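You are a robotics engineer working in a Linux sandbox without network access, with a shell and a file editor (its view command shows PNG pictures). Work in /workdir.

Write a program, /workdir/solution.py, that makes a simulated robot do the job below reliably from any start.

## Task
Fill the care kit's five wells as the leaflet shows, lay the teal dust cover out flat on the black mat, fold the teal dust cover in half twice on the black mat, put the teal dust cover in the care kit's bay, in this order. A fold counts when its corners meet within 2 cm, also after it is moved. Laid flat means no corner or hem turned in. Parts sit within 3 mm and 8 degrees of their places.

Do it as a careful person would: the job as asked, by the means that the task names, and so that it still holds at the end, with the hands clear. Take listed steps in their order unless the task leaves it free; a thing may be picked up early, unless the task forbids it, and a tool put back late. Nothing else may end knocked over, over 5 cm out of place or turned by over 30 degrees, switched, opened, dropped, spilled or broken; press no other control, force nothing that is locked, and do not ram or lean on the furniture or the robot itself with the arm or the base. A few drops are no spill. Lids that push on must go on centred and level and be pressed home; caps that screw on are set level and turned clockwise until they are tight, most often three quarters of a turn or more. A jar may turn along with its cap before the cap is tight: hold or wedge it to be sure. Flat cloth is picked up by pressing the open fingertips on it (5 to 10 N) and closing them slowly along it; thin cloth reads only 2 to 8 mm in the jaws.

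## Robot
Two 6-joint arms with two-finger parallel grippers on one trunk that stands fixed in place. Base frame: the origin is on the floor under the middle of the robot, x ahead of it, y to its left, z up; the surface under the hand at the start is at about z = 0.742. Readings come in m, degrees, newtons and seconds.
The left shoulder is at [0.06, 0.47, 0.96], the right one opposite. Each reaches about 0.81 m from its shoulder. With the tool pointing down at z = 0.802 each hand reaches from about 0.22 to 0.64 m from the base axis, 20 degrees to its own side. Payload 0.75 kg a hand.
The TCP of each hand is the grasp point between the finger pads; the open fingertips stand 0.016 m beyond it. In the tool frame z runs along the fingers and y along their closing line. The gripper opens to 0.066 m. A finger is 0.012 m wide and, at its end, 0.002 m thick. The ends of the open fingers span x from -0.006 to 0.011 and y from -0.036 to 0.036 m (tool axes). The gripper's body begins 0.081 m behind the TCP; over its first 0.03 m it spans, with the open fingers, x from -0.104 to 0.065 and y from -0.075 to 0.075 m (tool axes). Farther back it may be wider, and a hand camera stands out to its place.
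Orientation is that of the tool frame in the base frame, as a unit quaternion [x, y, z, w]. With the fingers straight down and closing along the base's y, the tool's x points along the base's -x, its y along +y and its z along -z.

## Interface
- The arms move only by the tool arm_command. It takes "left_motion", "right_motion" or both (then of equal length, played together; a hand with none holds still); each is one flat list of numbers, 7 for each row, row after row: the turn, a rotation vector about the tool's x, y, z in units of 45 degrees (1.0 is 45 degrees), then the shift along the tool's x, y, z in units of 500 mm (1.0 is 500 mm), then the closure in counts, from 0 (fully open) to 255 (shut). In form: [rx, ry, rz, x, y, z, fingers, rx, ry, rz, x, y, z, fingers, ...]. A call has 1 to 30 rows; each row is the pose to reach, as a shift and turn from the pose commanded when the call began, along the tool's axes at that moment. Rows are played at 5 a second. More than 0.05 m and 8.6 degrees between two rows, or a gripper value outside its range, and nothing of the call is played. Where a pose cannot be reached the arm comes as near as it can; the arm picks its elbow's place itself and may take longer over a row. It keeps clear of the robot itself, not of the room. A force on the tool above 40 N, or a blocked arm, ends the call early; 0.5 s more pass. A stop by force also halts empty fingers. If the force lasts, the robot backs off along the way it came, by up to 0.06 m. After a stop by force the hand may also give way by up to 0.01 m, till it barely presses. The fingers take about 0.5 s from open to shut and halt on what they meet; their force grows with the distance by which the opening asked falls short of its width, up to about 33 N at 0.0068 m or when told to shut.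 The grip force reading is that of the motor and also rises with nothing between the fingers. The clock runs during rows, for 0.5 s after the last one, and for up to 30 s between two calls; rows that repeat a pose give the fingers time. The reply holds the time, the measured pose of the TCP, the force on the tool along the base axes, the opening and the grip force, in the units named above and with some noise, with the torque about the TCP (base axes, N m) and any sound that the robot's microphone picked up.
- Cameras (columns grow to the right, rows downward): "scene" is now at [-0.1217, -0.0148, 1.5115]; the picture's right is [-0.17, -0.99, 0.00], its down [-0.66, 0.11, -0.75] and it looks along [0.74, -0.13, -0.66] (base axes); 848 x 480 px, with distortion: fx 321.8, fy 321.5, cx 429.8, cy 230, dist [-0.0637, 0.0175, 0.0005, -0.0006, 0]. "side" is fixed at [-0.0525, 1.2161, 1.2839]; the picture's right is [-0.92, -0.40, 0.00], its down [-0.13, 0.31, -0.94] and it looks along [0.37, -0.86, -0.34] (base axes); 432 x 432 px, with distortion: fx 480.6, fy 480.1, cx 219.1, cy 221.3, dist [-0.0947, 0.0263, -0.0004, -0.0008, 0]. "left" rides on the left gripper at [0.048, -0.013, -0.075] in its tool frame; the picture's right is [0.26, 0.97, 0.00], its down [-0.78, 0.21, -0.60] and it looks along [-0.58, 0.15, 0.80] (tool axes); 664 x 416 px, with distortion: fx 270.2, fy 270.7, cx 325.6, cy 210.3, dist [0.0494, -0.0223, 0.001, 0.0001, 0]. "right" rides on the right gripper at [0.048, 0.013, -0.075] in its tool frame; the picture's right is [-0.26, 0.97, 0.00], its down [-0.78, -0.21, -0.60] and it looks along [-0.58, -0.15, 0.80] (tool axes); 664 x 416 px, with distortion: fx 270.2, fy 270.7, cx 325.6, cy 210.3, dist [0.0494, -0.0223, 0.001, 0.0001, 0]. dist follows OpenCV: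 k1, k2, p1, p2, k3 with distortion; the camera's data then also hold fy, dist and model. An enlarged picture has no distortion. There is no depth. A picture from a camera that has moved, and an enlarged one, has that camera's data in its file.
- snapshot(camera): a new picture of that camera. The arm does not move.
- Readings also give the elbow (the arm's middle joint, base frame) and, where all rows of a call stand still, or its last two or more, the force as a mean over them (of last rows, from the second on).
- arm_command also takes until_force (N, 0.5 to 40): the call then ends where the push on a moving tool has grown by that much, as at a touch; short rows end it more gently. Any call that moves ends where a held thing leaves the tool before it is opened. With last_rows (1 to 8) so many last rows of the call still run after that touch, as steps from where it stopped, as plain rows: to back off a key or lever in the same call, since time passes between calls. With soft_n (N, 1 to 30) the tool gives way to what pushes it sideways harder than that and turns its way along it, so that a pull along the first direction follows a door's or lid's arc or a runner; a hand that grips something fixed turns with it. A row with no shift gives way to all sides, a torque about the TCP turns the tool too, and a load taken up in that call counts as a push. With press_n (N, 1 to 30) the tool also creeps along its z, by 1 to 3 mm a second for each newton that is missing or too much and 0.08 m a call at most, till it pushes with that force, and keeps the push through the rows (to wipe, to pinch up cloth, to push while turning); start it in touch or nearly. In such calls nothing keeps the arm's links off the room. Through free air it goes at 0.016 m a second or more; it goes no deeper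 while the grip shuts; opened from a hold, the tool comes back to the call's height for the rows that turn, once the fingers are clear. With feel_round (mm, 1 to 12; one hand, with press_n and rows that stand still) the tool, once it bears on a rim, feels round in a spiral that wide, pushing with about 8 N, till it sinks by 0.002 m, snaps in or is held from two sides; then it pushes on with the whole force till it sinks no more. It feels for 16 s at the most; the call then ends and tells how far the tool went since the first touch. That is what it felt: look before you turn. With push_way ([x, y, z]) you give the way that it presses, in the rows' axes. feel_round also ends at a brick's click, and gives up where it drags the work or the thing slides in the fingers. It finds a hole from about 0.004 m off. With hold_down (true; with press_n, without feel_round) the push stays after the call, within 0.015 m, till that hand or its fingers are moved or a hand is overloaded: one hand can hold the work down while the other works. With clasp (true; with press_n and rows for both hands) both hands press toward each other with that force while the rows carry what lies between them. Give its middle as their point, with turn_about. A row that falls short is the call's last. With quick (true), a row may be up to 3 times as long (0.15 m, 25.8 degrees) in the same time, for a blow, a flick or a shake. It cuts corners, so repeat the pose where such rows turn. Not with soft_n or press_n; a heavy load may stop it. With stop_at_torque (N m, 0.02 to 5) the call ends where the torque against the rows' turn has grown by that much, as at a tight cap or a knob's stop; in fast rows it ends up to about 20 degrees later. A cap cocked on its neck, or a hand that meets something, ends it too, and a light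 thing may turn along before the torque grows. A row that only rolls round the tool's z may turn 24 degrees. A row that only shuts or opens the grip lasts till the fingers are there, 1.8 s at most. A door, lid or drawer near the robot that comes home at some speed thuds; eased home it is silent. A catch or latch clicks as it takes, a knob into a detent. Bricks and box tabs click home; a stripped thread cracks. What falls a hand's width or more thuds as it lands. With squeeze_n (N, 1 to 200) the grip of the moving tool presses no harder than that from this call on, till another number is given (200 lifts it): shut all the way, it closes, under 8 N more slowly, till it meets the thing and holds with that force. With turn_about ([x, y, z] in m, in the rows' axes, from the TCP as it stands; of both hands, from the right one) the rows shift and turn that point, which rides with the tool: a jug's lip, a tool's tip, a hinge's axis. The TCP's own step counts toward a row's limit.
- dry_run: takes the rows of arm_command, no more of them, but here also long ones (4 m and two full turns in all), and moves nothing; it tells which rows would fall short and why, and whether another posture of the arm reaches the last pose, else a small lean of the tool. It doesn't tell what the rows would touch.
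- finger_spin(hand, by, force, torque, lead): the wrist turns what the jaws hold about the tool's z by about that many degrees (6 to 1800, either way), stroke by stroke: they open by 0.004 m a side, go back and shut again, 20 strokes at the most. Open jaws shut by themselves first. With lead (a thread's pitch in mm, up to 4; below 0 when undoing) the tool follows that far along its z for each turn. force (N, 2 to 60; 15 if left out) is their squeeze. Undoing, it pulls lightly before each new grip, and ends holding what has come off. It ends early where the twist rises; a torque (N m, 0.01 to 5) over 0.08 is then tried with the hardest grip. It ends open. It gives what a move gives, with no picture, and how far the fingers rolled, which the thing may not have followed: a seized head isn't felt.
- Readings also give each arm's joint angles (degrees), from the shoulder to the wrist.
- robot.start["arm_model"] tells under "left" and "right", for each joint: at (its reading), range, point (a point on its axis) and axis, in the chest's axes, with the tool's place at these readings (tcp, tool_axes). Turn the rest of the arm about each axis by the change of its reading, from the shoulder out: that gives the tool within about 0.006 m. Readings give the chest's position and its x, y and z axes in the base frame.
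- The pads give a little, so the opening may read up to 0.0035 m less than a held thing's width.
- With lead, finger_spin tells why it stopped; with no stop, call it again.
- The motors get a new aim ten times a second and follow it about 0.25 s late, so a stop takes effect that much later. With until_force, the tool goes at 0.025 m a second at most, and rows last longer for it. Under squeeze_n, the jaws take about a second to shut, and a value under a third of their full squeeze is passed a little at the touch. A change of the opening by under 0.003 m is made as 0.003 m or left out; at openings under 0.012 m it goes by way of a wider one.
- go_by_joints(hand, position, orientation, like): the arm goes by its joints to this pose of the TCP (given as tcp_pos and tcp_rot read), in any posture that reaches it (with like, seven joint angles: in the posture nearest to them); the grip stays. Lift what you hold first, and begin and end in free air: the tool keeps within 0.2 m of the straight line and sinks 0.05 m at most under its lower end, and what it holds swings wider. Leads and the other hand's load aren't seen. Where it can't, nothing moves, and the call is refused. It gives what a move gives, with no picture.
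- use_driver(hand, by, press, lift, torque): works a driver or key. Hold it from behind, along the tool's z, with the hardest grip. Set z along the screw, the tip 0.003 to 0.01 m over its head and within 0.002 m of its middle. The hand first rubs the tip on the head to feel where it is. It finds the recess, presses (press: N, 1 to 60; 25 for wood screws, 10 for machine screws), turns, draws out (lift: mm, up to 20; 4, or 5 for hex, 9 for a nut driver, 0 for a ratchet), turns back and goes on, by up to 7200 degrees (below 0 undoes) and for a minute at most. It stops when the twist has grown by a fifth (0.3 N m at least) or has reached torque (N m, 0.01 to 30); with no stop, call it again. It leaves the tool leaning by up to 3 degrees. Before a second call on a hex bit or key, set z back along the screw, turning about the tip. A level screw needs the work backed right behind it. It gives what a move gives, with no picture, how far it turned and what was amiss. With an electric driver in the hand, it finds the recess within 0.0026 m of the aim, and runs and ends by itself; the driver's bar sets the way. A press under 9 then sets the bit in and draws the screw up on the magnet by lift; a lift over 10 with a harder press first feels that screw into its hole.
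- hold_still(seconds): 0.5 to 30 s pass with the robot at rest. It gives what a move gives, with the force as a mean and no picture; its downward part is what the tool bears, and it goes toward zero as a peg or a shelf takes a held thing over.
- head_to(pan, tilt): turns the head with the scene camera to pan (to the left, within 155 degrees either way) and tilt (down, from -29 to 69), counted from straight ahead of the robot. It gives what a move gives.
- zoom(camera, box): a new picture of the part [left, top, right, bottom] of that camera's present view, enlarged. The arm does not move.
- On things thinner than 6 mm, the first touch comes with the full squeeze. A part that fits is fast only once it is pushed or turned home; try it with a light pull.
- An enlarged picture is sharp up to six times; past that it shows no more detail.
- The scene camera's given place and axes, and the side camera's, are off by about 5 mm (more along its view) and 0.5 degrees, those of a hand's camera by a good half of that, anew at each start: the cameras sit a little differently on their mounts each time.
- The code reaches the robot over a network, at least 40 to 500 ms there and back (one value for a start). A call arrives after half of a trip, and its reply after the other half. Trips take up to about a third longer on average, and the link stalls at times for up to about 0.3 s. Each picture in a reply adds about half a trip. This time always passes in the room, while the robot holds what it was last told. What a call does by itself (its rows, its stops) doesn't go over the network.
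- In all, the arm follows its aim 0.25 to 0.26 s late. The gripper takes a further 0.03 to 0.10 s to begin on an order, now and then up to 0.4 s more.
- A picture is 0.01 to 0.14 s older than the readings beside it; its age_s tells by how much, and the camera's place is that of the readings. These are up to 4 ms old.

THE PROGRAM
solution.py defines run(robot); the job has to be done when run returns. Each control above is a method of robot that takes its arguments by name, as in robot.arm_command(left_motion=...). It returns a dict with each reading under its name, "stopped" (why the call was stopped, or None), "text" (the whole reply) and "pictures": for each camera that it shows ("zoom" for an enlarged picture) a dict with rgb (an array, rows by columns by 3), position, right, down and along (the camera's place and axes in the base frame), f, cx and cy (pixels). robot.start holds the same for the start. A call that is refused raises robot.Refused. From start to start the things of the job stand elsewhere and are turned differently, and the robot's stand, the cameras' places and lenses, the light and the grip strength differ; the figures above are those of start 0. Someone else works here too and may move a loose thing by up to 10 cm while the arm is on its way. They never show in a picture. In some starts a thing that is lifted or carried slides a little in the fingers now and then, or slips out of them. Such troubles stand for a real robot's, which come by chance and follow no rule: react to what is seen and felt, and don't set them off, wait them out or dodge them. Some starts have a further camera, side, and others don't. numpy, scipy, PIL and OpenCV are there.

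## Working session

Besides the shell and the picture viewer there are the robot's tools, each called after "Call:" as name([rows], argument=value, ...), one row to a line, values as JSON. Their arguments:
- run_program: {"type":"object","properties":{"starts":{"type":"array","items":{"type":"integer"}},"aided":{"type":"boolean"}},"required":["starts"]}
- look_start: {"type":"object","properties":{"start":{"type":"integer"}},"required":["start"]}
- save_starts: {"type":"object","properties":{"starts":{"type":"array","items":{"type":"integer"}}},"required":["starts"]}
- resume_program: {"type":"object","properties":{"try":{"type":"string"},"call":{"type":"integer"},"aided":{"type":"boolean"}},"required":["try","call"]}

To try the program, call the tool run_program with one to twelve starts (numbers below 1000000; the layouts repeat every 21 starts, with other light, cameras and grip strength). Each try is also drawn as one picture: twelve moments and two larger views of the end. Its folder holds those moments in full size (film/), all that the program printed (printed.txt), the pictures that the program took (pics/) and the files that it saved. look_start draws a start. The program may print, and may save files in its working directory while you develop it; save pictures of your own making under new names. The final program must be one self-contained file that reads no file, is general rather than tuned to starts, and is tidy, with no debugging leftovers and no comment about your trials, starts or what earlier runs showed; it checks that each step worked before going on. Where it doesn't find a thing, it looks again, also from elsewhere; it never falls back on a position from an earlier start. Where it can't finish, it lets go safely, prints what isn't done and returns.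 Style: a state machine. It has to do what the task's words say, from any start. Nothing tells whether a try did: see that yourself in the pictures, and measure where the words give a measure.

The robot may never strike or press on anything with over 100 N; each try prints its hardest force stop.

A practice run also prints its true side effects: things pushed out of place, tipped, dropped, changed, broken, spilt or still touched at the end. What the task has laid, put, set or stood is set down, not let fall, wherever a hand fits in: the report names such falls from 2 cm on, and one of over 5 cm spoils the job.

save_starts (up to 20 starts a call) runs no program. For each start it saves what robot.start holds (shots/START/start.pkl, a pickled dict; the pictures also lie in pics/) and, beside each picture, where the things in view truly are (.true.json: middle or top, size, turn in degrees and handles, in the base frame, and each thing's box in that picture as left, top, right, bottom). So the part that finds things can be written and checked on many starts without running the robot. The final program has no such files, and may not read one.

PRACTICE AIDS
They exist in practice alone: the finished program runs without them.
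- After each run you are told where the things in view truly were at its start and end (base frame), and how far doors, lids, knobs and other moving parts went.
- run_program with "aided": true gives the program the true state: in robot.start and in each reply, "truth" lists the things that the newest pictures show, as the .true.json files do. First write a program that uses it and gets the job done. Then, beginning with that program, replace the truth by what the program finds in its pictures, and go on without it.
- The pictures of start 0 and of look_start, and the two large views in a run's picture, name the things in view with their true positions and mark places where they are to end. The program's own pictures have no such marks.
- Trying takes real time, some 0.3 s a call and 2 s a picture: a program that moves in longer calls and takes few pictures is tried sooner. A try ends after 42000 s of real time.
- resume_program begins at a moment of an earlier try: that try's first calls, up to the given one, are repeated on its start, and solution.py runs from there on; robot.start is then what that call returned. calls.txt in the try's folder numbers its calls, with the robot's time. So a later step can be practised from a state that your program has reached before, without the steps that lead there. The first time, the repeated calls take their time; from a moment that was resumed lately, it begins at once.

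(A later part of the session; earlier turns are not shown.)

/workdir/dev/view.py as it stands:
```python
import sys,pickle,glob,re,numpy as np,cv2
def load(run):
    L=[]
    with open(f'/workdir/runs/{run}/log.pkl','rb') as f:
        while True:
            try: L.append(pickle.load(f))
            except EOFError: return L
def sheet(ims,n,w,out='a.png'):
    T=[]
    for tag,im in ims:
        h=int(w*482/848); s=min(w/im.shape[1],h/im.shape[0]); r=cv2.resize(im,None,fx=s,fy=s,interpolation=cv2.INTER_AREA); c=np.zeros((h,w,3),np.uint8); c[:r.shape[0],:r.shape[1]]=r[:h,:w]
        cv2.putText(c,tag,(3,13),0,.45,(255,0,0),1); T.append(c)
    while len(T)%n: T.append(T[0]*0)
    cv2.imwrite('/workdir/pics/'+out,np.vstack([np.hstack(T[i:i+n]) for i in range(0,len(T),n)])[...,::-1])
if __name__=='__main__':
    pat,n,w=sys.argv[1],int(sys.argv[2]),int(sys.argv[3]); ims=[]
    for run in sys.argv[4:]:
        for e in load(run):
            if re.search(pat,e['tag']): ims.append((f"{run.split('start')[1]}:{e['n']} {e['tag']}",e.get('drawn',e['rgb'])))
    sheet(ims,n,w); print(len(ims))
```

```bash
cd /workdir/runs; r=$(ls -d 0* | tail -1); cut -c1-220 $r/out.txt; cd ..; python3 dev/view.py '.' 4 490 $r
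```

```text
resumed from (np.float64(0.0027000000000002044), '/workdir/runs/012_start3/ckpt_82.pkl')
variant 0
SEE flat 84 open 0.97 top 0.758 [[0.596, 0.156, 0.743], [0.296, 0.138, 0.754], [0.334, -0.293, 0.748], [0.636, -0.273, 0.758]] sides [0.301 0.433 0.303 0.431] diag [0.52  0.533] area 0.1341
  PINCH left cost 0.30 [0.4435 0.1329] w 0.060 az -85 tilt 0 (1, 1) 0
  PINCH right cost 0.75 [ 0.4846 -0.2688] w 0.060 az 95 tilt 0 (1, 1) 0
  down off [ 0.4 -1.1 -1.2] n86 t183.1 l tip [0.4439 0.1317 0.7418]  F [-0.2  0.4  5.1] w 0.0582 bank 0.01 tilt -0.24
  down off [ 0.3 -0.   0.1] n86 t183.1 r tip [ 0.4849 -0.2688  0.7431]  F [ 5.8  2.5 11.6] w 0.0603 bank -0.08 tilt -0.03
  shut off [-0.7 -1.3 -0.7] n87 t187.0 l tip [0.4429 0.1316 0.7423]  F [ 2.8 -3.1 -1. ] w 0.0101 bank -0.05 tilt -0.07
  shut off [-0.4  0.5  0.5] n87 t187.0 r tip [ 0.4842 -0.2683  0.7435]  F [ 1.7 -0.1  0.6] w 0.0023 bank -0.02 tilt 0.14
  lift off [ 0.2 -0.6  0.6] n89 t189.3 l tip [0.4438 0.1323 0.7786]  F [-0.7 -0.2 -7.9] w 0.0101 bank 0.05 tilt -0.10
  lift off [-0.1  1.2 -0.7] n90 t189.3 r tip [ 0.4845 -0.2676  0.7773]  F [-2.1 -0.6 -8.1] w 0.0023 bank 0.21 tilt -0.00
held ['left', 'right']
hung open 0.12 top 0.933 [[0.29, 0.083, 0.779], [0.279, 0.074, 0.793], [0.47, -0.317, 0.793], [0.501, -0.293, 0.769]] sides [0.02  0.435 0.046 0.431] diag [0.439 0.43 ]
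laid open 0.47 top 0.766 [[0.309, 0.091, 0.743], [0.311, 0.084, 0.764], [0.497, -0.309, 0.756], [0.496, -0.3, 0.743]] sides [0.022 0.435 0.016 0.433] diag [0.442 0.427]
SEE fold1 100 open 0.48 top 0.760 [[0.309, 0.09, 0.743], [0.317, 0.089, 0.76], [0.497, -0.308, 0.755], [0.496, -0.3, 0.743]] sides [0.019 0.436 0.014 0.433] diag [0.44  0.429] area 0.0668
== CKPT 100
SEE strip 101 open 0.48 top 0.760 [[0.309, 0.09, 0.743], [0.317, 0.089, 0.76], [0.497, -0.308, 0.755], [0.496, -0.3, 0.743]] sides [0.019 0.436 0.014 0.433] diag [0.44  0.429] area 0.0668
strip [ 0.4631 -0.0846] [ 0.4016 -0.9158] 0.44176730513572693 0.16587543487548828
{'left': <<run_path>.Pinch object at 0x7f2512791760>, 'right': <<run_path>.Pinch object at 0x7f2512791ac0>}
  PINCH left cost 3.26 [0.4379 0.1182] w 0.052 az -156 tilt 28 (0, 2) 1
  PINCH right cost 2.09 [0.342  0.0783] w 0.052 az 24 tilt 34 (2, 0) -1
  down off [ 1.2 -1.6 -0.4] n104 t223.2 l tip [0.4393 0.1166 0.7457]  F [-16.8  10.9   7.1] w 0.0506 bank 3.16 tilt -27.52
  down off [-0.   0.5  0. ] n104 t223.2 r tip [0.342  0.0789 0.7466]  F [ -5.1 -16.2   8.7] w 0.0524 bank -2.44 tilt -34.10
  shut off [-0.2  1.1 -0.1] n105 t231.9 l tip [0.4466 0.0993 0.7468]  F [-5.9  3.8  0. ] w 0.0037 bank 6.66 tilt -27.67
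  shut off [0.3 0.5 0.7] n105 t231.9 r tip [0.3512 0.0587 0.748 ]  F [0.6 1.7 0.1] w 0.0035 bank -6.78 tilt -33.84
  lift off [ 0.4 -0.  -0.6] n107 t234.2 l tip [0.4472 0.0981 0.7812]  F [-0.7  1.4 -7.7] w 0.0037 bank 6.69 tilt -27.68
  lift off [ 0.4 -0.2 -0.9] n108 t234.2 r tip [0.3513 0.058  0.7814]  F [ 8.7 20.8 -8.4] w 0.0035 bank -6.84 tilt -33.80
held ['left', 'right']
hung2 open 0.06 top 1.213 [[0.296, -0.152, 1.172], [0.29, -0.122, 1.213], [0.353, -0.212, 0.804], [0.314, -0.204, 0.805]] sides [0.051 0.423 0.04  0.371] diag [0.377 0.417]
SEE half 114 open 0.27 top 0.953 [[0.522, -0.152, 0.913], [0.514, -0.122, 0.953], [0.368, -0.17, 0.743], [0.355, -0.183, 0.749]] sides [0.051 0.26  0.019 0.236] diag [0.23  0.266] area 0.0717
free end [ 0.3529 -0.1806] [ 0.2895 -0.0804]
  placed n116 t251.2 l tip [ 0.3223 -0.0544  0.7523] err [ 0.9 -0.4  1.4] [-0.3 -0.   0.1] dq [-0.1  -0.13  0.02  0.04 -0.17 -0.01] F [-3.1 10.1  5.7] w 0.0035 bank 6.77 tilt -28.03
  placed n116 t251.2 r tip [ 0.3769 -0.14    0.7528] err [0.1 1.7 1.5] [ 0.1 -0.   0.2] dq [ 0.17 -0.05 -0.31 -0.21  0.24  0.25] F [4.4 4.7 6.9] w 0.0032 bank -6.94 tilt -33.75
placed open 0.21 top 0.799 [[0.386, -0.172, 0.749], [0.366, -0.15, 0.788], [0.367, -0.171, 0.743], [0.354, -0.184, 0.746]] sides [0.049 0.05  0.019 0.034] diag [0.02  0.055]
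  opened open 0.21 top 0.783 [[0.345, -0.207, 0.754], [0.338, -0.183, 0.78], [0.352, -0.178, 0.743], [0.334, -0.195, 0.743]] sides [0.036 0.04  0.025 0.02 ] diag [0.032 0.039]
SEE fold2 122 open 0.20 top 0.780 [[0.347, -0.208, 0.761], [0.334, -0.184, 0.771], [0.352, -0.178, 0.743], [0.334, -0.195, 0.743]] sides [0.029 0.034 0.025 0.026] diag [0.035 0.03 ] area 0.0267
== CKPT 122
SEE packet 123 open 0.20 top 0.780 [[0.347, -0.208, 0.761], [0.334, -0.184, 0.771], [0.352, -0.178, 0.743], [0.334, -0.195, 0.743]] sides [0.029 0.034 0.025 0.026] diag [0.035 0.03 ] area 0.0267
packet [ 0.3682 -0.133 ] [ 0.2484 -0.9687] 0.20158495008945465 0.1805245578289032
  PINCH right cost 0.09 [ 0.3898 -0.2082] w 0.060 az 14 tilt 0 (0, 4) 1
  down off [-0.1 -0.4 -0.6] n125 t269.8 r tip [ 0.3897 -0.2087  0.7452]  F [-0.5 -1.7 10.1] w 0.0596 bank 6.00 tilt -0.00
  shut off [-1.2 -1.4 -2.2] n126 t273.7 r tip [ 0.383  -0.1884  0.7459]  F [ 2.5  1.8 -0.4] w 0.0018 bank 6.66 tilt 0.49
  lift off [-0.2 -0.3 -1.1] n128 t275.9 r tip [ 0.384  -0.1872  0.782 ]  F [-1.9 -2.3 -9.3] w 0.0018 bank 6.83 tilt 0.33
hung3 open 0.13 top 0.975 [[0.472, -0.416, 0.774], [0.484, -0.396, 0.745], [0.46, -0.473, 0.745], [0.495, -0.484, 0.834]] sides [0.037 0.081 0.096 0.094] diag [0.065 0.126]
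placed open 0.24 top 0.811 [[0.462, -0.381, 0.754], [0.486, -0.397, 0.745], [0.453, -0.469, 0.745], [0.487, -0.467, 0.745]] sides [0.03  0.079 0.034 0.09 ] diag [0.089 0.07 ]
  opened open 0.25 top 0.808 [[0.462, -0.38, 0.757], [0.486, -0.396, 0.745], [0.452, -0.469, 0.745], [0.487, -0.468, 0.745]] sides [0.031 0.081 0.035 0.092] diag [0.09  0.072]
BAY open 0.25 top 0.808 [[0.462, -0.38, 0.757], [0.486, -0.396, 0.745], [0.452, -0.469, 0.745], [0.487, -0.468, 0.745]] sides [0.031 0.081 0.035 0.092] diag [0.09  0.072]
821.8244366645813
18
```

View /workdir/pics/a.png

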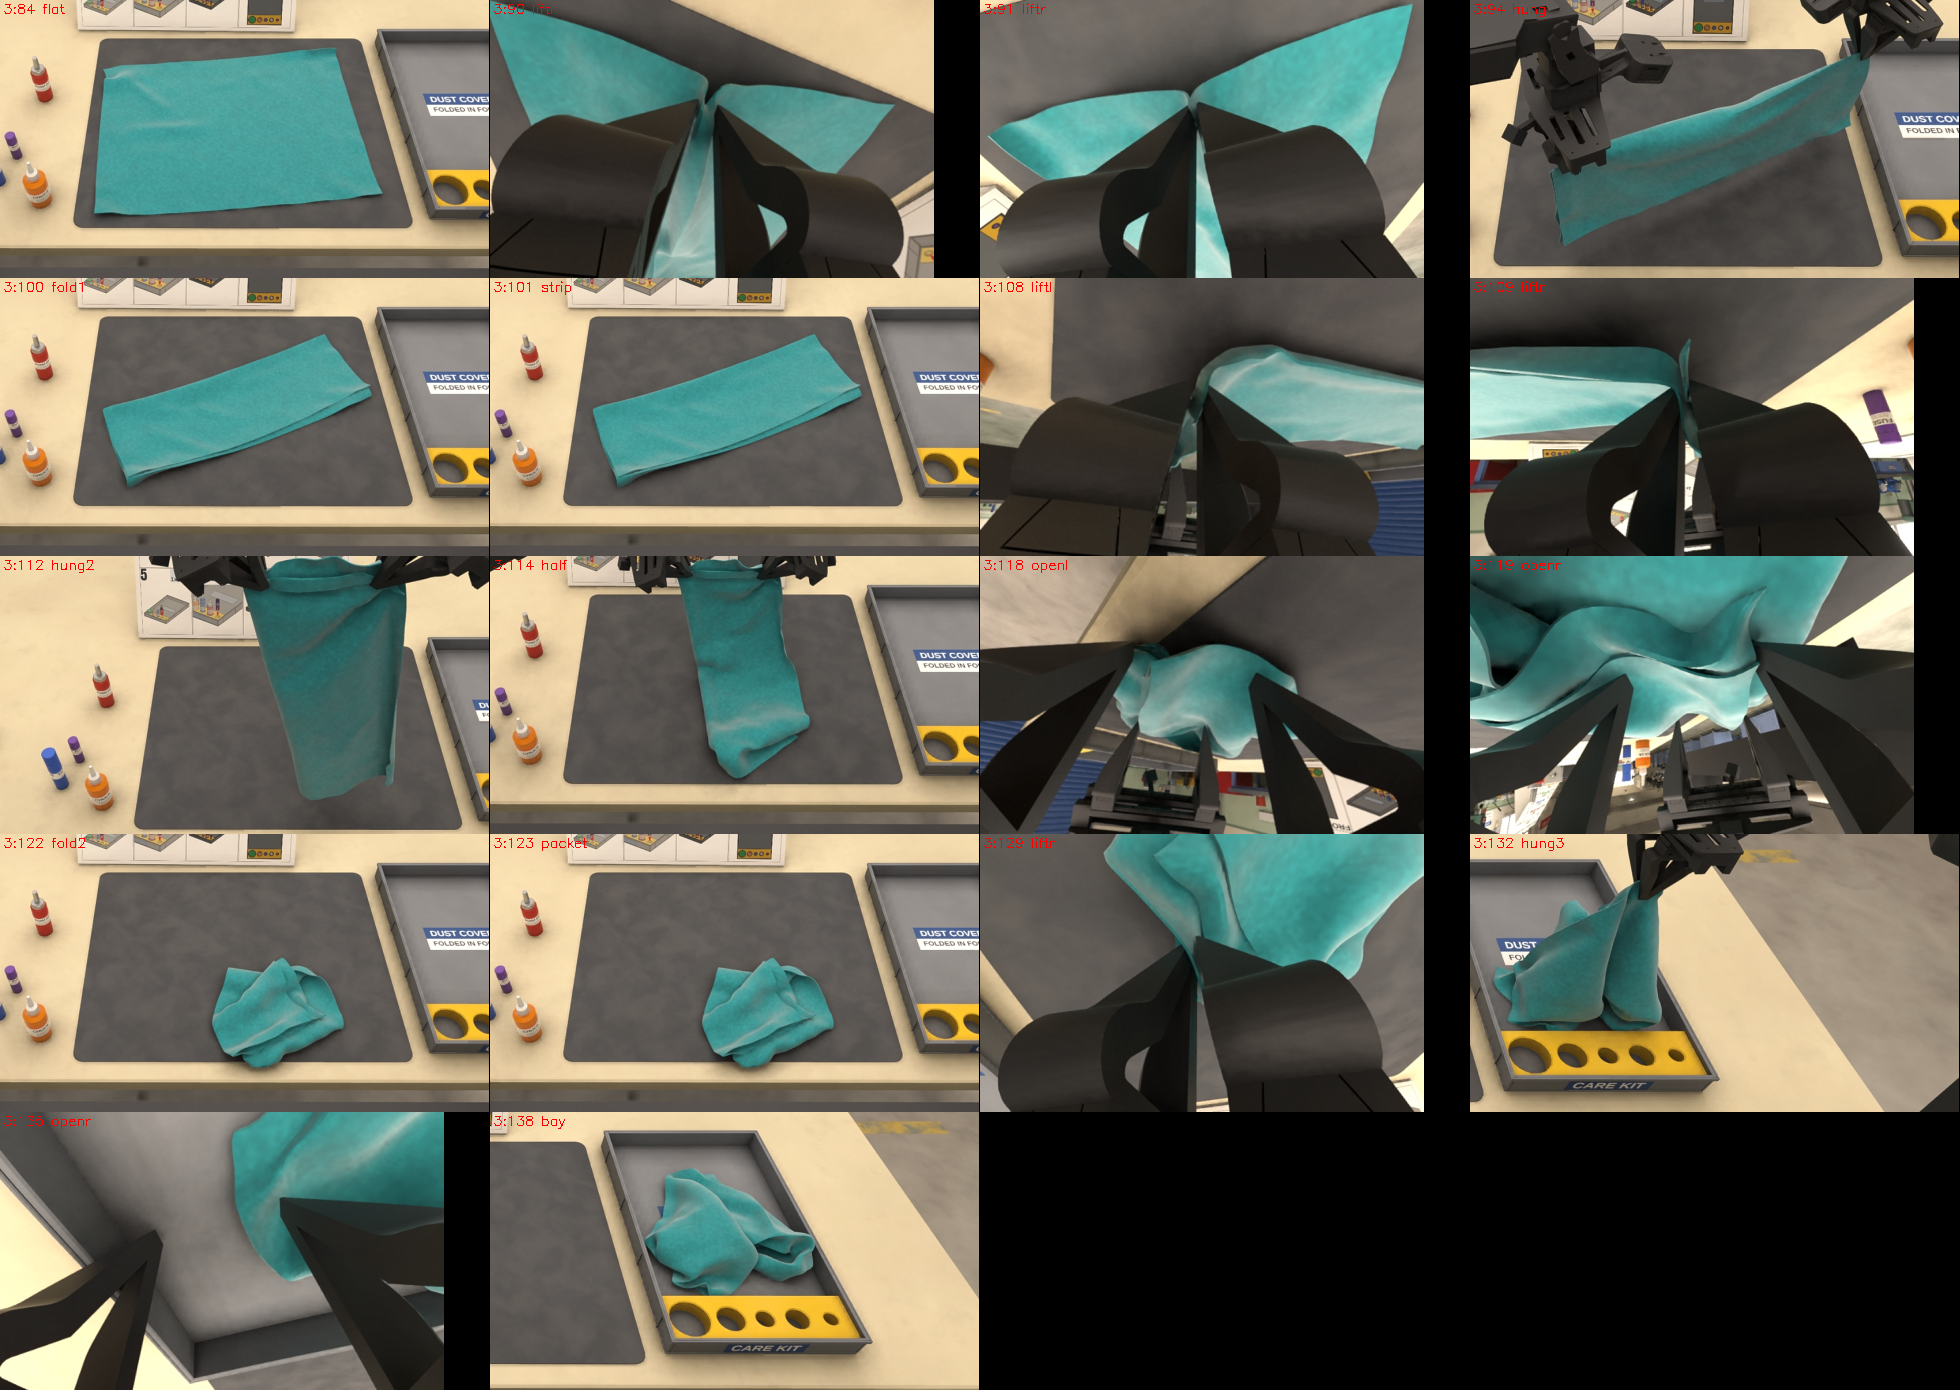

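```bash
cd /workdir; ls dev; wc -l dev/*.py; ls runs | tail -30
```

```text
004_start0.pkl
004_start3.pkl
a1.py
a2.py
a3.py
a4.py
a5.py
a6.py
a7.py
cache
devkit.py
drawc.py
edge0.py
exp1.py
exp2.py
exp3.py
exp4.py
exp5.py
exp6.py
exp7.py
exp8.py
kin0.py
lib0.py
mk.sh
mock.py
mock8.py
off.py
old
p1_base.py
p2_arm.py
p3_survey.py
p4_plan.py
p6_cloth.py
p7_pinch.py
p8_job.py
p8b.txt
run8.py
t.py
view.py
vis0.py
    12 dev/a1.py
    19 dev/a2.py
    30 dev/a3.py
    25 dev/a4.py
    41 dev/a5.py
    20 dev/a6.py
    22 dev/a7.py
   119 dev/devkit.py
    18 dev/drawc.py
    41 dev/edge0.py
    29 dev/exp1.py
    34 dev/exp2.py
    41 dev/exp3.py
    50 dev/exp4.py
    43 dev/exp5.py
     7 dev/exp6.py
    44 dev/exp7.py
    85 dev/exp8.py
    20 dev/kin0.py
    40 dev/lib0.py
    74 dev/mock.py
    24 dev/mock8.py
    13 dev/off.py
   166 dev/p1_base.py
   311 dev/p2_arm.py
   181 dev/p3_survey.py
   114 dev/p4_plan.py
   135 dev/p6_cloth.py
   159 dev/p7_pinch.py
   306 dev/p8_job.py
    11 dev/run8.py
     7 dev/t.py
    20 dev/view.py
    37 dev/vis0.py
  2298 total
004_start0
004_start3
005_start0
005_start1
005_start2
005_start5
006_start0
006_start1
006_start12
006_start2
006_start3
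006_start5
006_start6
006_start9
007_start6
008_start6
009_start6
010_start6
011_start6
012_start0
012_start1
012_start12
012_start2
012_start3
012_start5
012_start6
012_start9
013_start3
014_start3
015_start3
```

```bash
cd /workdir/dev; cat p1_base.py p2_arm.py
```

```text
"""Packs a care kit with two arms: five containers into their wells, then the dust cover, spread and folded, into the bay."""
import collections
import copy
import itertools
import math

import cv2
import numpy as np
from scipy import ndimage
from scipy.optimize import least_squares, minimize
from scipy.spatial.transform import Rotation

HANDS = ("left", "right")
SIDE = {"left": 1.0, "right": -1.0}
OTHER = {"left": "right", "right": "left"}
UP = np.array([0.0, 0.0, 1.0])

MAT_Z = 0.742
TABLE_Z = MAT_Z - 0.002
MAT_HALF = np.array([0.2, 0.25])
FULL_OPENING = 0.066
TIP = np.array([0.003, 0.0, 0.016])  # middle of the fingers' ends, in the tool frame


class Trouble(Exception):
    """A step did not work."""


# ---------------------------------------------------------------- geometry

def unit(v):
    v = np.asarray(v, float)
    return v / np.maximum(np.linalg.norm(v, axis=-1, keepdims=True), 1e-12)


def length(v):
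    return np.linalg.norm(v, axis=-1)


def rot(vector):
    return cv2.Rodrigues(np.asarray(vector, float))[0]


def rotvec(matrix):
    return Rotation.from_matrix(matrix).as_rotvec()


def cross(a, b):
    return a[..., [1, 2, 0]] * b[..., [2, 0, 1]] - a[..., [2, 0, 1]] * b[..., [1, 2, 0]]


def at(xy, z):
    """Points of the plane, set at height z."""
    xy = np.asarray(xy, float)[..., :2]
    return np.concatenate([xy, np.broadcast_to(np.asarray(z, float)[..., None], xy.shape[:-1] + (1,))], -1)


def heading(v):
    return math.degrees(math.atan2(v[1], v[0]))


def way(degrees):
    return np.array([math.cos(math.radians(degrees)), math.sin(math.radians(degrees))])


def wrap(degrees, period=360.0):
    return (degrees + period / 2) % period - period / 2


def normal_of(v):
    """The plane vector turned a quarter turn to the left."""
    v = np.asarray(v, float)
    return np.stack([-v[..., 1], v[..., 0]], -1)


def attitude(azimuth, tilt=0.0, bank=0.0):
    """Tool axes: fingers down, swung by tilt toward the azimuth and by bank to its left; jaws close across it."""
    a, t, b = np.radians([azimuth, tilt, bank])
    return rot([0, 0, a]) @ rot([b, 0, 0]) @ rot([0, -t, 0]) @ np.diag([-1.0, 1.0, -1.0])


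class Camera:
    """One picture, with its lens and pose."""

    def __init__(self, picture):
        self.rgb = picture["rgb"]
        self.pos = np.array(picture["position"], float)
        u, _, v = np.linalg.svd(np.array([picture["right"], picture["down"], picture["along"]], float).T)
        self.axes = u @ v
        self.focal = np.array([picture["f"], picture.get("fy", picture["f"])], float)
        self.centre = np.array([picture["cx"], picture["cy"]], float)
        self.lens = np.array(picture.get("dist", np.zeros(5)), float)
        self.size = np.array(self.rgb.shape[1::-1])

    def placed(self, axes, pos):
        other = copy.copy(self)
        other.axes, other.pos = axes, pos
        return other

    def _distort(self, x, y):
        k1, k2, p1, p2, k3 = self.lens
        r2 = np.minimum(x * x + y * y, 3.0)
        gain = 1 + r2 * (k1 + r2 * (k2 + r2 * k3))
        return x * gain + 2 * p1 * x * y + p2 * (r2 + 2 * x * x), y * gain + p1 * (r2 + 2 * y * y) + 2 * p2 * x * y

    def pixel(self, points):
        local = (np.asarray(points, float) - self.pos) @ self.axes
        depth = np.maximum(local[..., 2], 1e-3)
        return np.stack(self._distort(local[..., 0] / depth, local[..., 1] / depth), -1) * self.focal + self.centre

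    def local_ray(self, pixels):
        seen = (np.asarray(pixels, float) - self.centre) / self.focal
        x, y = seen[..., 0], seen[..., 1]
        for _ in range(6):
            dx, dy = self._distort(x, y)
            x, y = x + seen[..., 0] - dx, y + seen[..., 1] - dy
        return unit(np.stack([x, y, np.ones_like(x)], -1))

    def ray(self, pixels):
        return self.local_ray(pixels) @ self.axes.T

    def ground(self, pixels, z):
        ray = self.ray(pixels)
        return self.pos + ray * ((z - self.pos[2]) / ray[..., 2])[..., None]

    def shows(self, points, margin=0.0):
        pixels = self.pixel(points)
        ahead = (np.asarray(points) - self.pos) @ self.axes[:, 2] > 0.02
        return ahead & (pixels >= margin).all(-1) & (pixels <= self.size - 1 - margin).all(-1)

    def light(self):
        """The picture in linear light."""
        return (self.rgb.astype(np.float32) / 255) ** 2.2


def sample(image, pixels, outside=np.nan, order=1):
    return ndimage.map_coordinates(image, [pixels[..., 1], pixels[..., 0]], order=order, cval=outside, output=float)


class Grid:
    """A raster over the table: rows run along x, columns along y."""

    def __init__(self, low, high, cell):
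        self.low, self.cell = np.asarray(low, float), cell
        self.shape = tuple(np.ceil((np.asarray(high) - self.low) / cell).astype(int))
        self.xy = self.place(np.stack(np.indices(self.shape), -1))

    def place(self, index):
        return self.low + np.asarray(index, float) * self.cell

    def index(self, xy):
        return (np.asarray(xy, float)[..., :2] - self.low) / self.cell

    def read(self, image, xy, outside=0.0, order=0):
        return sample(image, np.atleast_2d(self.index(xy))[..., ::-1], outside, order)

    def view(self, camera, z, image=None):
        """The camera's picture (or an image of its size), laid onto the plane at height z."""
        pixels = camera.pixel(at(self.xy, z)).astype(np.float32)
        return cv2.remap(camera.rgb if image is None else image, pixels[..., 0], pixels[..., 1], cv2.INTER_LINEAR)

    def fill(self, polygon):
        mask = np.zeros(self.shape, np.uint8)
        cv2.fillPoly(mask, [np.round(self.index(polygon)[:, ::-1] * 16).astype(np.int32)], 1, shift=4)
        return mask > 0


# ---------------------------------------------------------------- arms

JOINTS = [0, 1, 3, 4, 5, 6]
WRIST_BACK = 0.2  # from the TCP back to the wrist
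ELBOW_STRAIGHT = math.radians(11)


class Arm:
    """Kinematics of one arm, as its motors read it and as it truly stands.

    The fit holds: six joint offsets, a turn and a shift of the arm's foot, a turn and a shift of the
    hand camera on its mount, and the flex of elbow and wrist under the arm's weight.
    """

    FIT_MEAN = np.r_[np.zeros(18), -0.001, -0.002]
    FIT_SPREAD = np.r_[[0.02, 0.01, 0.01, 0.06, 0.02, 0.02], [0.008] * 3, [0.008] * 3, [0.004] * 3, [0.002] * 3,
                       0.0005, 0.001]

    def __init__(self, name, start):
        model, chest = start["arm_model"][name], np.array(start["chest position"], float)
        frame = np.array(start["chest axes"], float).T
        self.name = name
        self.zero = np.radians(np.array(model["at"], float)[JOINTS])
        self.limits = np.radians(np.array(model["range"], float)[JOINTS])
        self.points = np.array(model["point"], float)[JOINTS] @ frame.T + chest
        self.axes = unit(np.array(model["axis"], float)[JOINTS]) @ frame.T
        self.tcp = frame @ model["tcp"] + chest
        self.tool = Rotation.from_matrix(frame @ np.array(model["tool_axes"], float).T).as_matrix()
        self.shoulder = self.points[1]
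        self.fit = self.FIT_MEAN.copy()
        self.grip = 0.0
        self.read(start)
        self.aim, self.adrift = self.q.copy(), True

    def read(self, reply):
        rough = np.radians(np.array(reply[self.name + "_joint angles"], float)[JOINTS])
        self.read_pos = np.array(reply[self.name + "_tcp_pos"], float)
        pos, axes, points, ways = self.chain(rough)
        shift = self.jacobian(pos, points, ways)[:3]
        self.q = rough + shift.T @ np.linalg.solve(shift @ shift.T + 1e-3 * np.eye(3), self.read_pos - pos)
        self.read_axes = self.chain(self.q)[1]
        self.opening = reply[self.name + "_width"]
        self.force = np.array(reply[self.name + "_wrist_force"], float)

    def chain(self, q):
        """Tool pose, joint places and joint axes for the joint angles q."""
        turn, shift = np.eye(3), np.zeros(3)
        points, ways = np.empty((6, 3)), np.empty((6, 3))
        for j in range(6):
            points[j], ways[j] = turn @ self.points[j] + shift, turn @ self.axes[j]
            turn = turn @ rot(self.axes[j] * (q[j] - self.zero[j]))
            shift = points[j] - turn @ self.points[j]
        return turn @ self.tcp + shift, turn @ self.tool, points, ways

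    @staticmethod
    def jacobian(pos, points, ways):
        return np.vstack([cross(ways, pos - points).T, ways.T])

    @staticmethod
    def load(pos, points, ways):
        """Rough torque of the arm's own weight on each joint."""
        middles = np.array([points[1] + points[2], points[2] + points[4], points[4] + pos]) / 2
        carried = np.array([[1, 1, 1], [1, 1, 1], [0, 1, 1], [0, 0, 1], [0, 0, 1], [0, 0, 1]]) * [7.8, 7.8, 8.8]
        lever = carried @ middles - carried.sum(1)[:, None] * points
        return lever[:, 0] * ways[:, 1] - lever[:, 1] * ways[:, 0]

    def true_chain(self, q, fit=None):
        fit = self.fit if fit is None else fit
        pos, _, points, ways = self.chain(q)
        flex = self.load(pos, points, ways) * [0, 0, fit[18], 0, fit[19], 0]
        pos, axes, points, ways = self.chain(q + fit[:6] + flex)
        turn = rot(fit[6:9])
        shift = self.shoulder + fit[9:12] - turn @ self.shoulder
        return turn @ pos + shift, turn @ axes, points @ turn.T + shift, ways @ turn.T

    @property
    def pose(self):
        return self.true_chain(self.q)[:2]

    @property
    def tip(self):
        pos, axes = self.pose
        return pos + axes @ TIP

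    def camera_pose(self, q, mount, fit=None):
        """True pose of the hand camera, whose stated place in the tool frame is mount."""
        fit = self.fit if fit is None else fit
        pos, axes = self.true_chain(q, fit)[:2]
        return axes @ rot(fit[12:15]) @ mount[0], pos + axes @ (mount[1] + fit[15:18])

    def solve(self, pos, axes, q):
        """Joint readings, near q, at which the tool truly has this pose; None where it is out of reach."""
        q = np.array(q, float)
        for _ in range(25):
            now, now_axes, points, ways = self.true_chain(q)
            error = np.r_[pos - now, cv2.Rodrigues(axes @ now_axes.T)[0].ravel()]
            if abs(error).max() < 5e-5:
                free = (q > self.limits[:, 0] + 0.05).all() and (q < self.limits[:, 1] - 0.05).all()
                return q if free and q[2] > ELBOW_STRAIGHT + 0.15 else None
            jac = self.jacobian(now, points, ways)
            step = np.linalg.solve(jac.T @ jac + 1e-6 * np.eye(6), jac.T @ error)
            q += step * min(1.0, 0.4 / abs(step).max())
        return None

    def stretch(self, pos, axes):
        """Distance from the shoulder to the wrist, with a surcharge for a low wrist; beyond 0.59 it is out of reach."""
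        wrist = pos - WRIST_BACK * axes[:, 2] - self.shoulder
        return length(wrist) + 0.27 * max(-wrist[2], 0.0)

    def bearing(self, pos):
        return heading(np.asarray(pos)[:2] - self.shoulder[:2])

    def guess(self, pos, axes):
        """Joint angles near the pose, with the elbow up and the forearm not rolled."""
        side, wrist = SIDE[self.name], pos - WRIST_BACK * axes[:, 2] - self.shoulder
        bearing = heading(wrist)
        half = math.acos(min(length(wrist) / 0.606, 0.99))
        rise = math.atan2(wrist[2], length(wrist[:2]))
        lift, bend = math.pi / 2 - rise - half - ELBOW_STRAIGHT, 2 * half + ELBOW_STRAIGHT
        tilt = math.atan2(axes[:2, 2] @ way(bearing), -axes[2, 2])
        roll = wrap(heading(axes[:2, 1]) - 90 - bearing)
        return np.array([-side * math.radians(bearing), lift, bend, 0.0, math.pi - lift - bend - tilt,
                         side * math.radians(roll)])

    def posture(self, pos, axes):
        """Joint readings for the pose, or None."""
        if not 0.2 < self.stretch(pos, axes) < 0.6:
            return None
        return self.solve(pos, axes, self.guess(pos, axes))

    def play(self, q):
        """How far each joint sags beyond its aim, and how far friction lets it trail."""
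        pos, _, points, ways = self.chain(q)
        load = self.load(pos, points, ways)
        sag = np.array([0, 0.18 * load[1], 0.1 * load[2], 0, 0, 0])
        trail = np.array([0.16, 0.35 + 0.1 * abs(load[1]), 0.45, 0.22, 0.25, 0.25])
        return np.radians(sag), np.radians(trail)


def tip_pose(tip, axes):
    """The tool pose that puts the fingers' ends at tip."""
    return np.asarray(tip, float) - axes @ TIP, axes


def blend(start, goal, share):
    """The pose part of the way between two poses."""
    return start[0] + (goal[0] - start[0]) * share, start[1] @ rot(rotvec(start[1].T @ goal[1]) * share)


def counts(opening):
    return float(np.clip(255 * (1 - opening / FULL_OPENING), 0, 255))


class Rig:
    """The robot's controls, in true coordinates and with the joints' sag and friction made up for."""

    def __init__(self, robot):
        self.robot = robot
        self.arms = {name: Arm(name, robot.start) for name in HANDS}
        self.stopped = None
        self.head_turn, self.head_shift = np.eye(3), np.zeros(3)
        self.head = None

    def __getitem__(self, name):
        return self.arms[name]

    def note(self, reply):
        for arm in self.arms.values():
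            arm.read(reply)
        self.stopped = reply["stopped"]
        return reply

    def wait(self, seconds):
        self.note(self.robot.hold_still(seconds=seconds))

    def jump(self, name, q):
        """Goes to a posture by the joints, in free air; after it the arm's aim is known exactly."""
        arm = self[name]
        aim = q - arm.play(q)[0]
        pos, axes = arm.chain(aim)[:2]
        like = np.insert(np.degrees(aim), 2, 0.0)
        self.note(self.robot.go_by_joints(hand=name, position=pos.tolist(), like=like.tolist(),
                                          orientation=Rotation.from_matrix(axes).as_quat().tolist()))
        arm.aim, arm.adrift = aim, False

    def send(self, tracks, **options):
        """Plays rows of joint aims and a grip, one list for each hand. False if the robot stopped early."""
        rows = {name: [np.r_[self[name].aim, self[name].grip]] for name in tracks}
        for k in range(len(next(iter(tracks.values())))):
            parts = 1
            for name, track in tracks.items():
                before, after = self[name].chain(rows[name][-1]), self[name].chain(track[k])
                turn = math.degrees(length(rotvec(before[1].T @ after[1])))
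                parts = max(parts, math.ceil(length(after[0] - before[0]) / 0.048), math.ceil(turn / 8.3))
            for name, track in tracks.items():
                rows[name] += list(np.linspace(rows[name][-1], track[k], parts + 1)[1:])
        total = len(next(iter(rows.values()))) - 1
        size = math.ceil(total / math.ceil(total / 30))
        for first in range(1, total + 1, size):
            motions = {}
            for name, track in rows.items():
                arm = self[name]
                origin, frame = arm.chain(arm.aim)[:2]
                motions[name + "_motion"] = flat = []
                for row in track[first:first + size]:
                    pos, axes = arm.chain(row)[:2]
                    flat += np.r_[np.degrees(rotvec(frame.T @ axes)) / 45, (pos - origin) @ frame / 0.5, row[6]].tolist()
            self.note(self.robot.arm_command(**motions, **options))
            for name, track in rows.items():
                arm, last = self[name], track[first:first + size][-1]
                arm.aim, arm.grip = last[:6], last[6]
                if self.stopped:
                    arm.aim, arm.adrift = arm.q - arm.play(arm.q)[0], True
            if self.stopped:
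                return False
        return True

    def trace(self, paths, speed, spin, begin=None):
        """Joint readings, row by row, that take each hand along its path of poses; the hands keep in step."""
        postures = {name: [begin[name] if begin else self[name].q] for name in paths}
        now = {name: self[name].true_chain(postures[name][0])[:2] for name in paths}
        legs = len(next(iter(paths.values())))
        spans = []
        for leg in range(legs):
            span = 1e-6
            for name, path in paths.items():
                start, goal = path[leg - 1] if leg else now[name], path[leg]
                span = max(span, length(goal[0] - start[0]) / speed,
                           math.degrees(length(rotvec(start[1].T @ goal[1]))) / spin)
            spans.append(span)
        times = np.r_[0, np.cumsum(spans)]
        for moment in np.linspace(0, times[-1], max(1, math.ceil(times[-1] / 0.2)) + 1)[1:]:
            leg = min(int(np.searchsorted(times, moment)) - 1, legs - 1)
            for name, path in paths.items():
                pose = blend(path[leg - 1] if leg else now[name], path[leg], (moment - times[leg]) / spans[leg])
                q = self[name].solve(*pose, postures[name][-1])
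                if q is None:
                    raise Trouble(f"the {name} hand cannot reach {np.round(pose[0], 3)}")
                postures[name].append(q)
        return postures

    def aims(self, name, postures, opening=None):
        """Rows that lead each joint by as much as it will trail."""
        arm, rows = self[name], []
        grips = np.linspace(arm.grip, arm.grip if opening is None else counts(opening), len(postures))[1:]
        for before, q, closure in zip(postures, postures[1:], grips):
            sag, trail = arm.play(q)
            rows.append(np.r_[q - sag + trail * np.clip((q - before) / 0.0008, -1, 1), closure])
        return rows

    def move(self, paths, speed=0.18, spin=36.0, opening=None, **options):
        """Takes hands along straight legs through the given true poses. False if the robot stopped early."""
        return self.follow(self.trace(paths, speed, spin), opening, **options)

    def follow(self, postures, opening=None, **options):
        openings = opening if isinstance(opening, dict) else dict.fromkeys(postures, opening)
        return self.send({name: self.aims(name, track, openings[name]) for name, track in postures.items()}, **options)

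    def settle(self, goals, within=0.0008, tries=4):
        """Works off what is left between the hands and their goals, in free air."""
        for _ in range(tries):
            tracks = {}
            for name, goal in goals.items():
                arm = self[name]
                q = arm.solve(*goal, arm.q)
                if q is None or (length(arm.pose[0] - goal[0]) < within and abs(q - arm.q).max() < 0.012):
                    continue
                sag, trail = arm.play(arm.q)
                error = q - arm.q
                lead = (arm.aim + sag - arm.q) * np.sign(error)
                lead = np.where(lead > 0.5 * trail, np.minimum(lead, 2 * trail), 0.85 * trail)
                aim = np.where(abs(error) > 0.0006, q - sag + lead * np.sign(error), arm.aim)
                tracks[name] = [np.r_[aim, arm.grip]]
            if not tracks or not self.send(tracks):
                return

    def jaws(self, names, opening, rows=1, **options):
        """Changes the opening over so many rows while the arms hold their aims."""
        tracks = {name: [np.r_[self[name].aim, closure]
                         for closure in np.linspace(self[name].grip, counts(opening), rows + 1)[1:]] for name in names}
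        return self.send(tracks, **options)

    def turn_head(self, pan, tilt):
        self.note(self.robot.head_to(pan=pan, tilt=tilt))
        self.wait(0.5)

    def _true_camera(self, name, picture):
        camera = Camera(picture)
        if name == "scene":
            return camera.placed(camera.axes @ self.head_turn, camera.pos + camera.axes @ self.head_shift)
        arm = self[name]
        camera.mount = arm.read_axes.T @ camera.axes, (camera.pos - arm.read_pos) @ arm.read_axes
        camera.q, camera.opening = arm.q, arm.opening
        camera.axes, camera.pos = arm.camera_pose(arm.q, camera.mount)
        return camera

    def look(self, name):
        camera = self._true_camera(name, self.robot.snapshot(camera=name)["pictures"][name])
        if name == "scene":
            self.head = camera
        return camera

    def enlarge(self, points, margin=6):
        """An enlarged picture from the head camera that holds all these points."""
        pixels = self.head.pixel(points)
        low = np.clip(pixels.min(0) - margin, 0, self.head.size - 21)
        high = np.clip(pixels.max(0) + margin, low + 20, self.head.size - 1)
        reply = self.robot.zoom(camera="scene", box=[int(v) for v in (*low, *high)])
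        return self._true_camera("scene", reply["pictures"]["zoom"])
```

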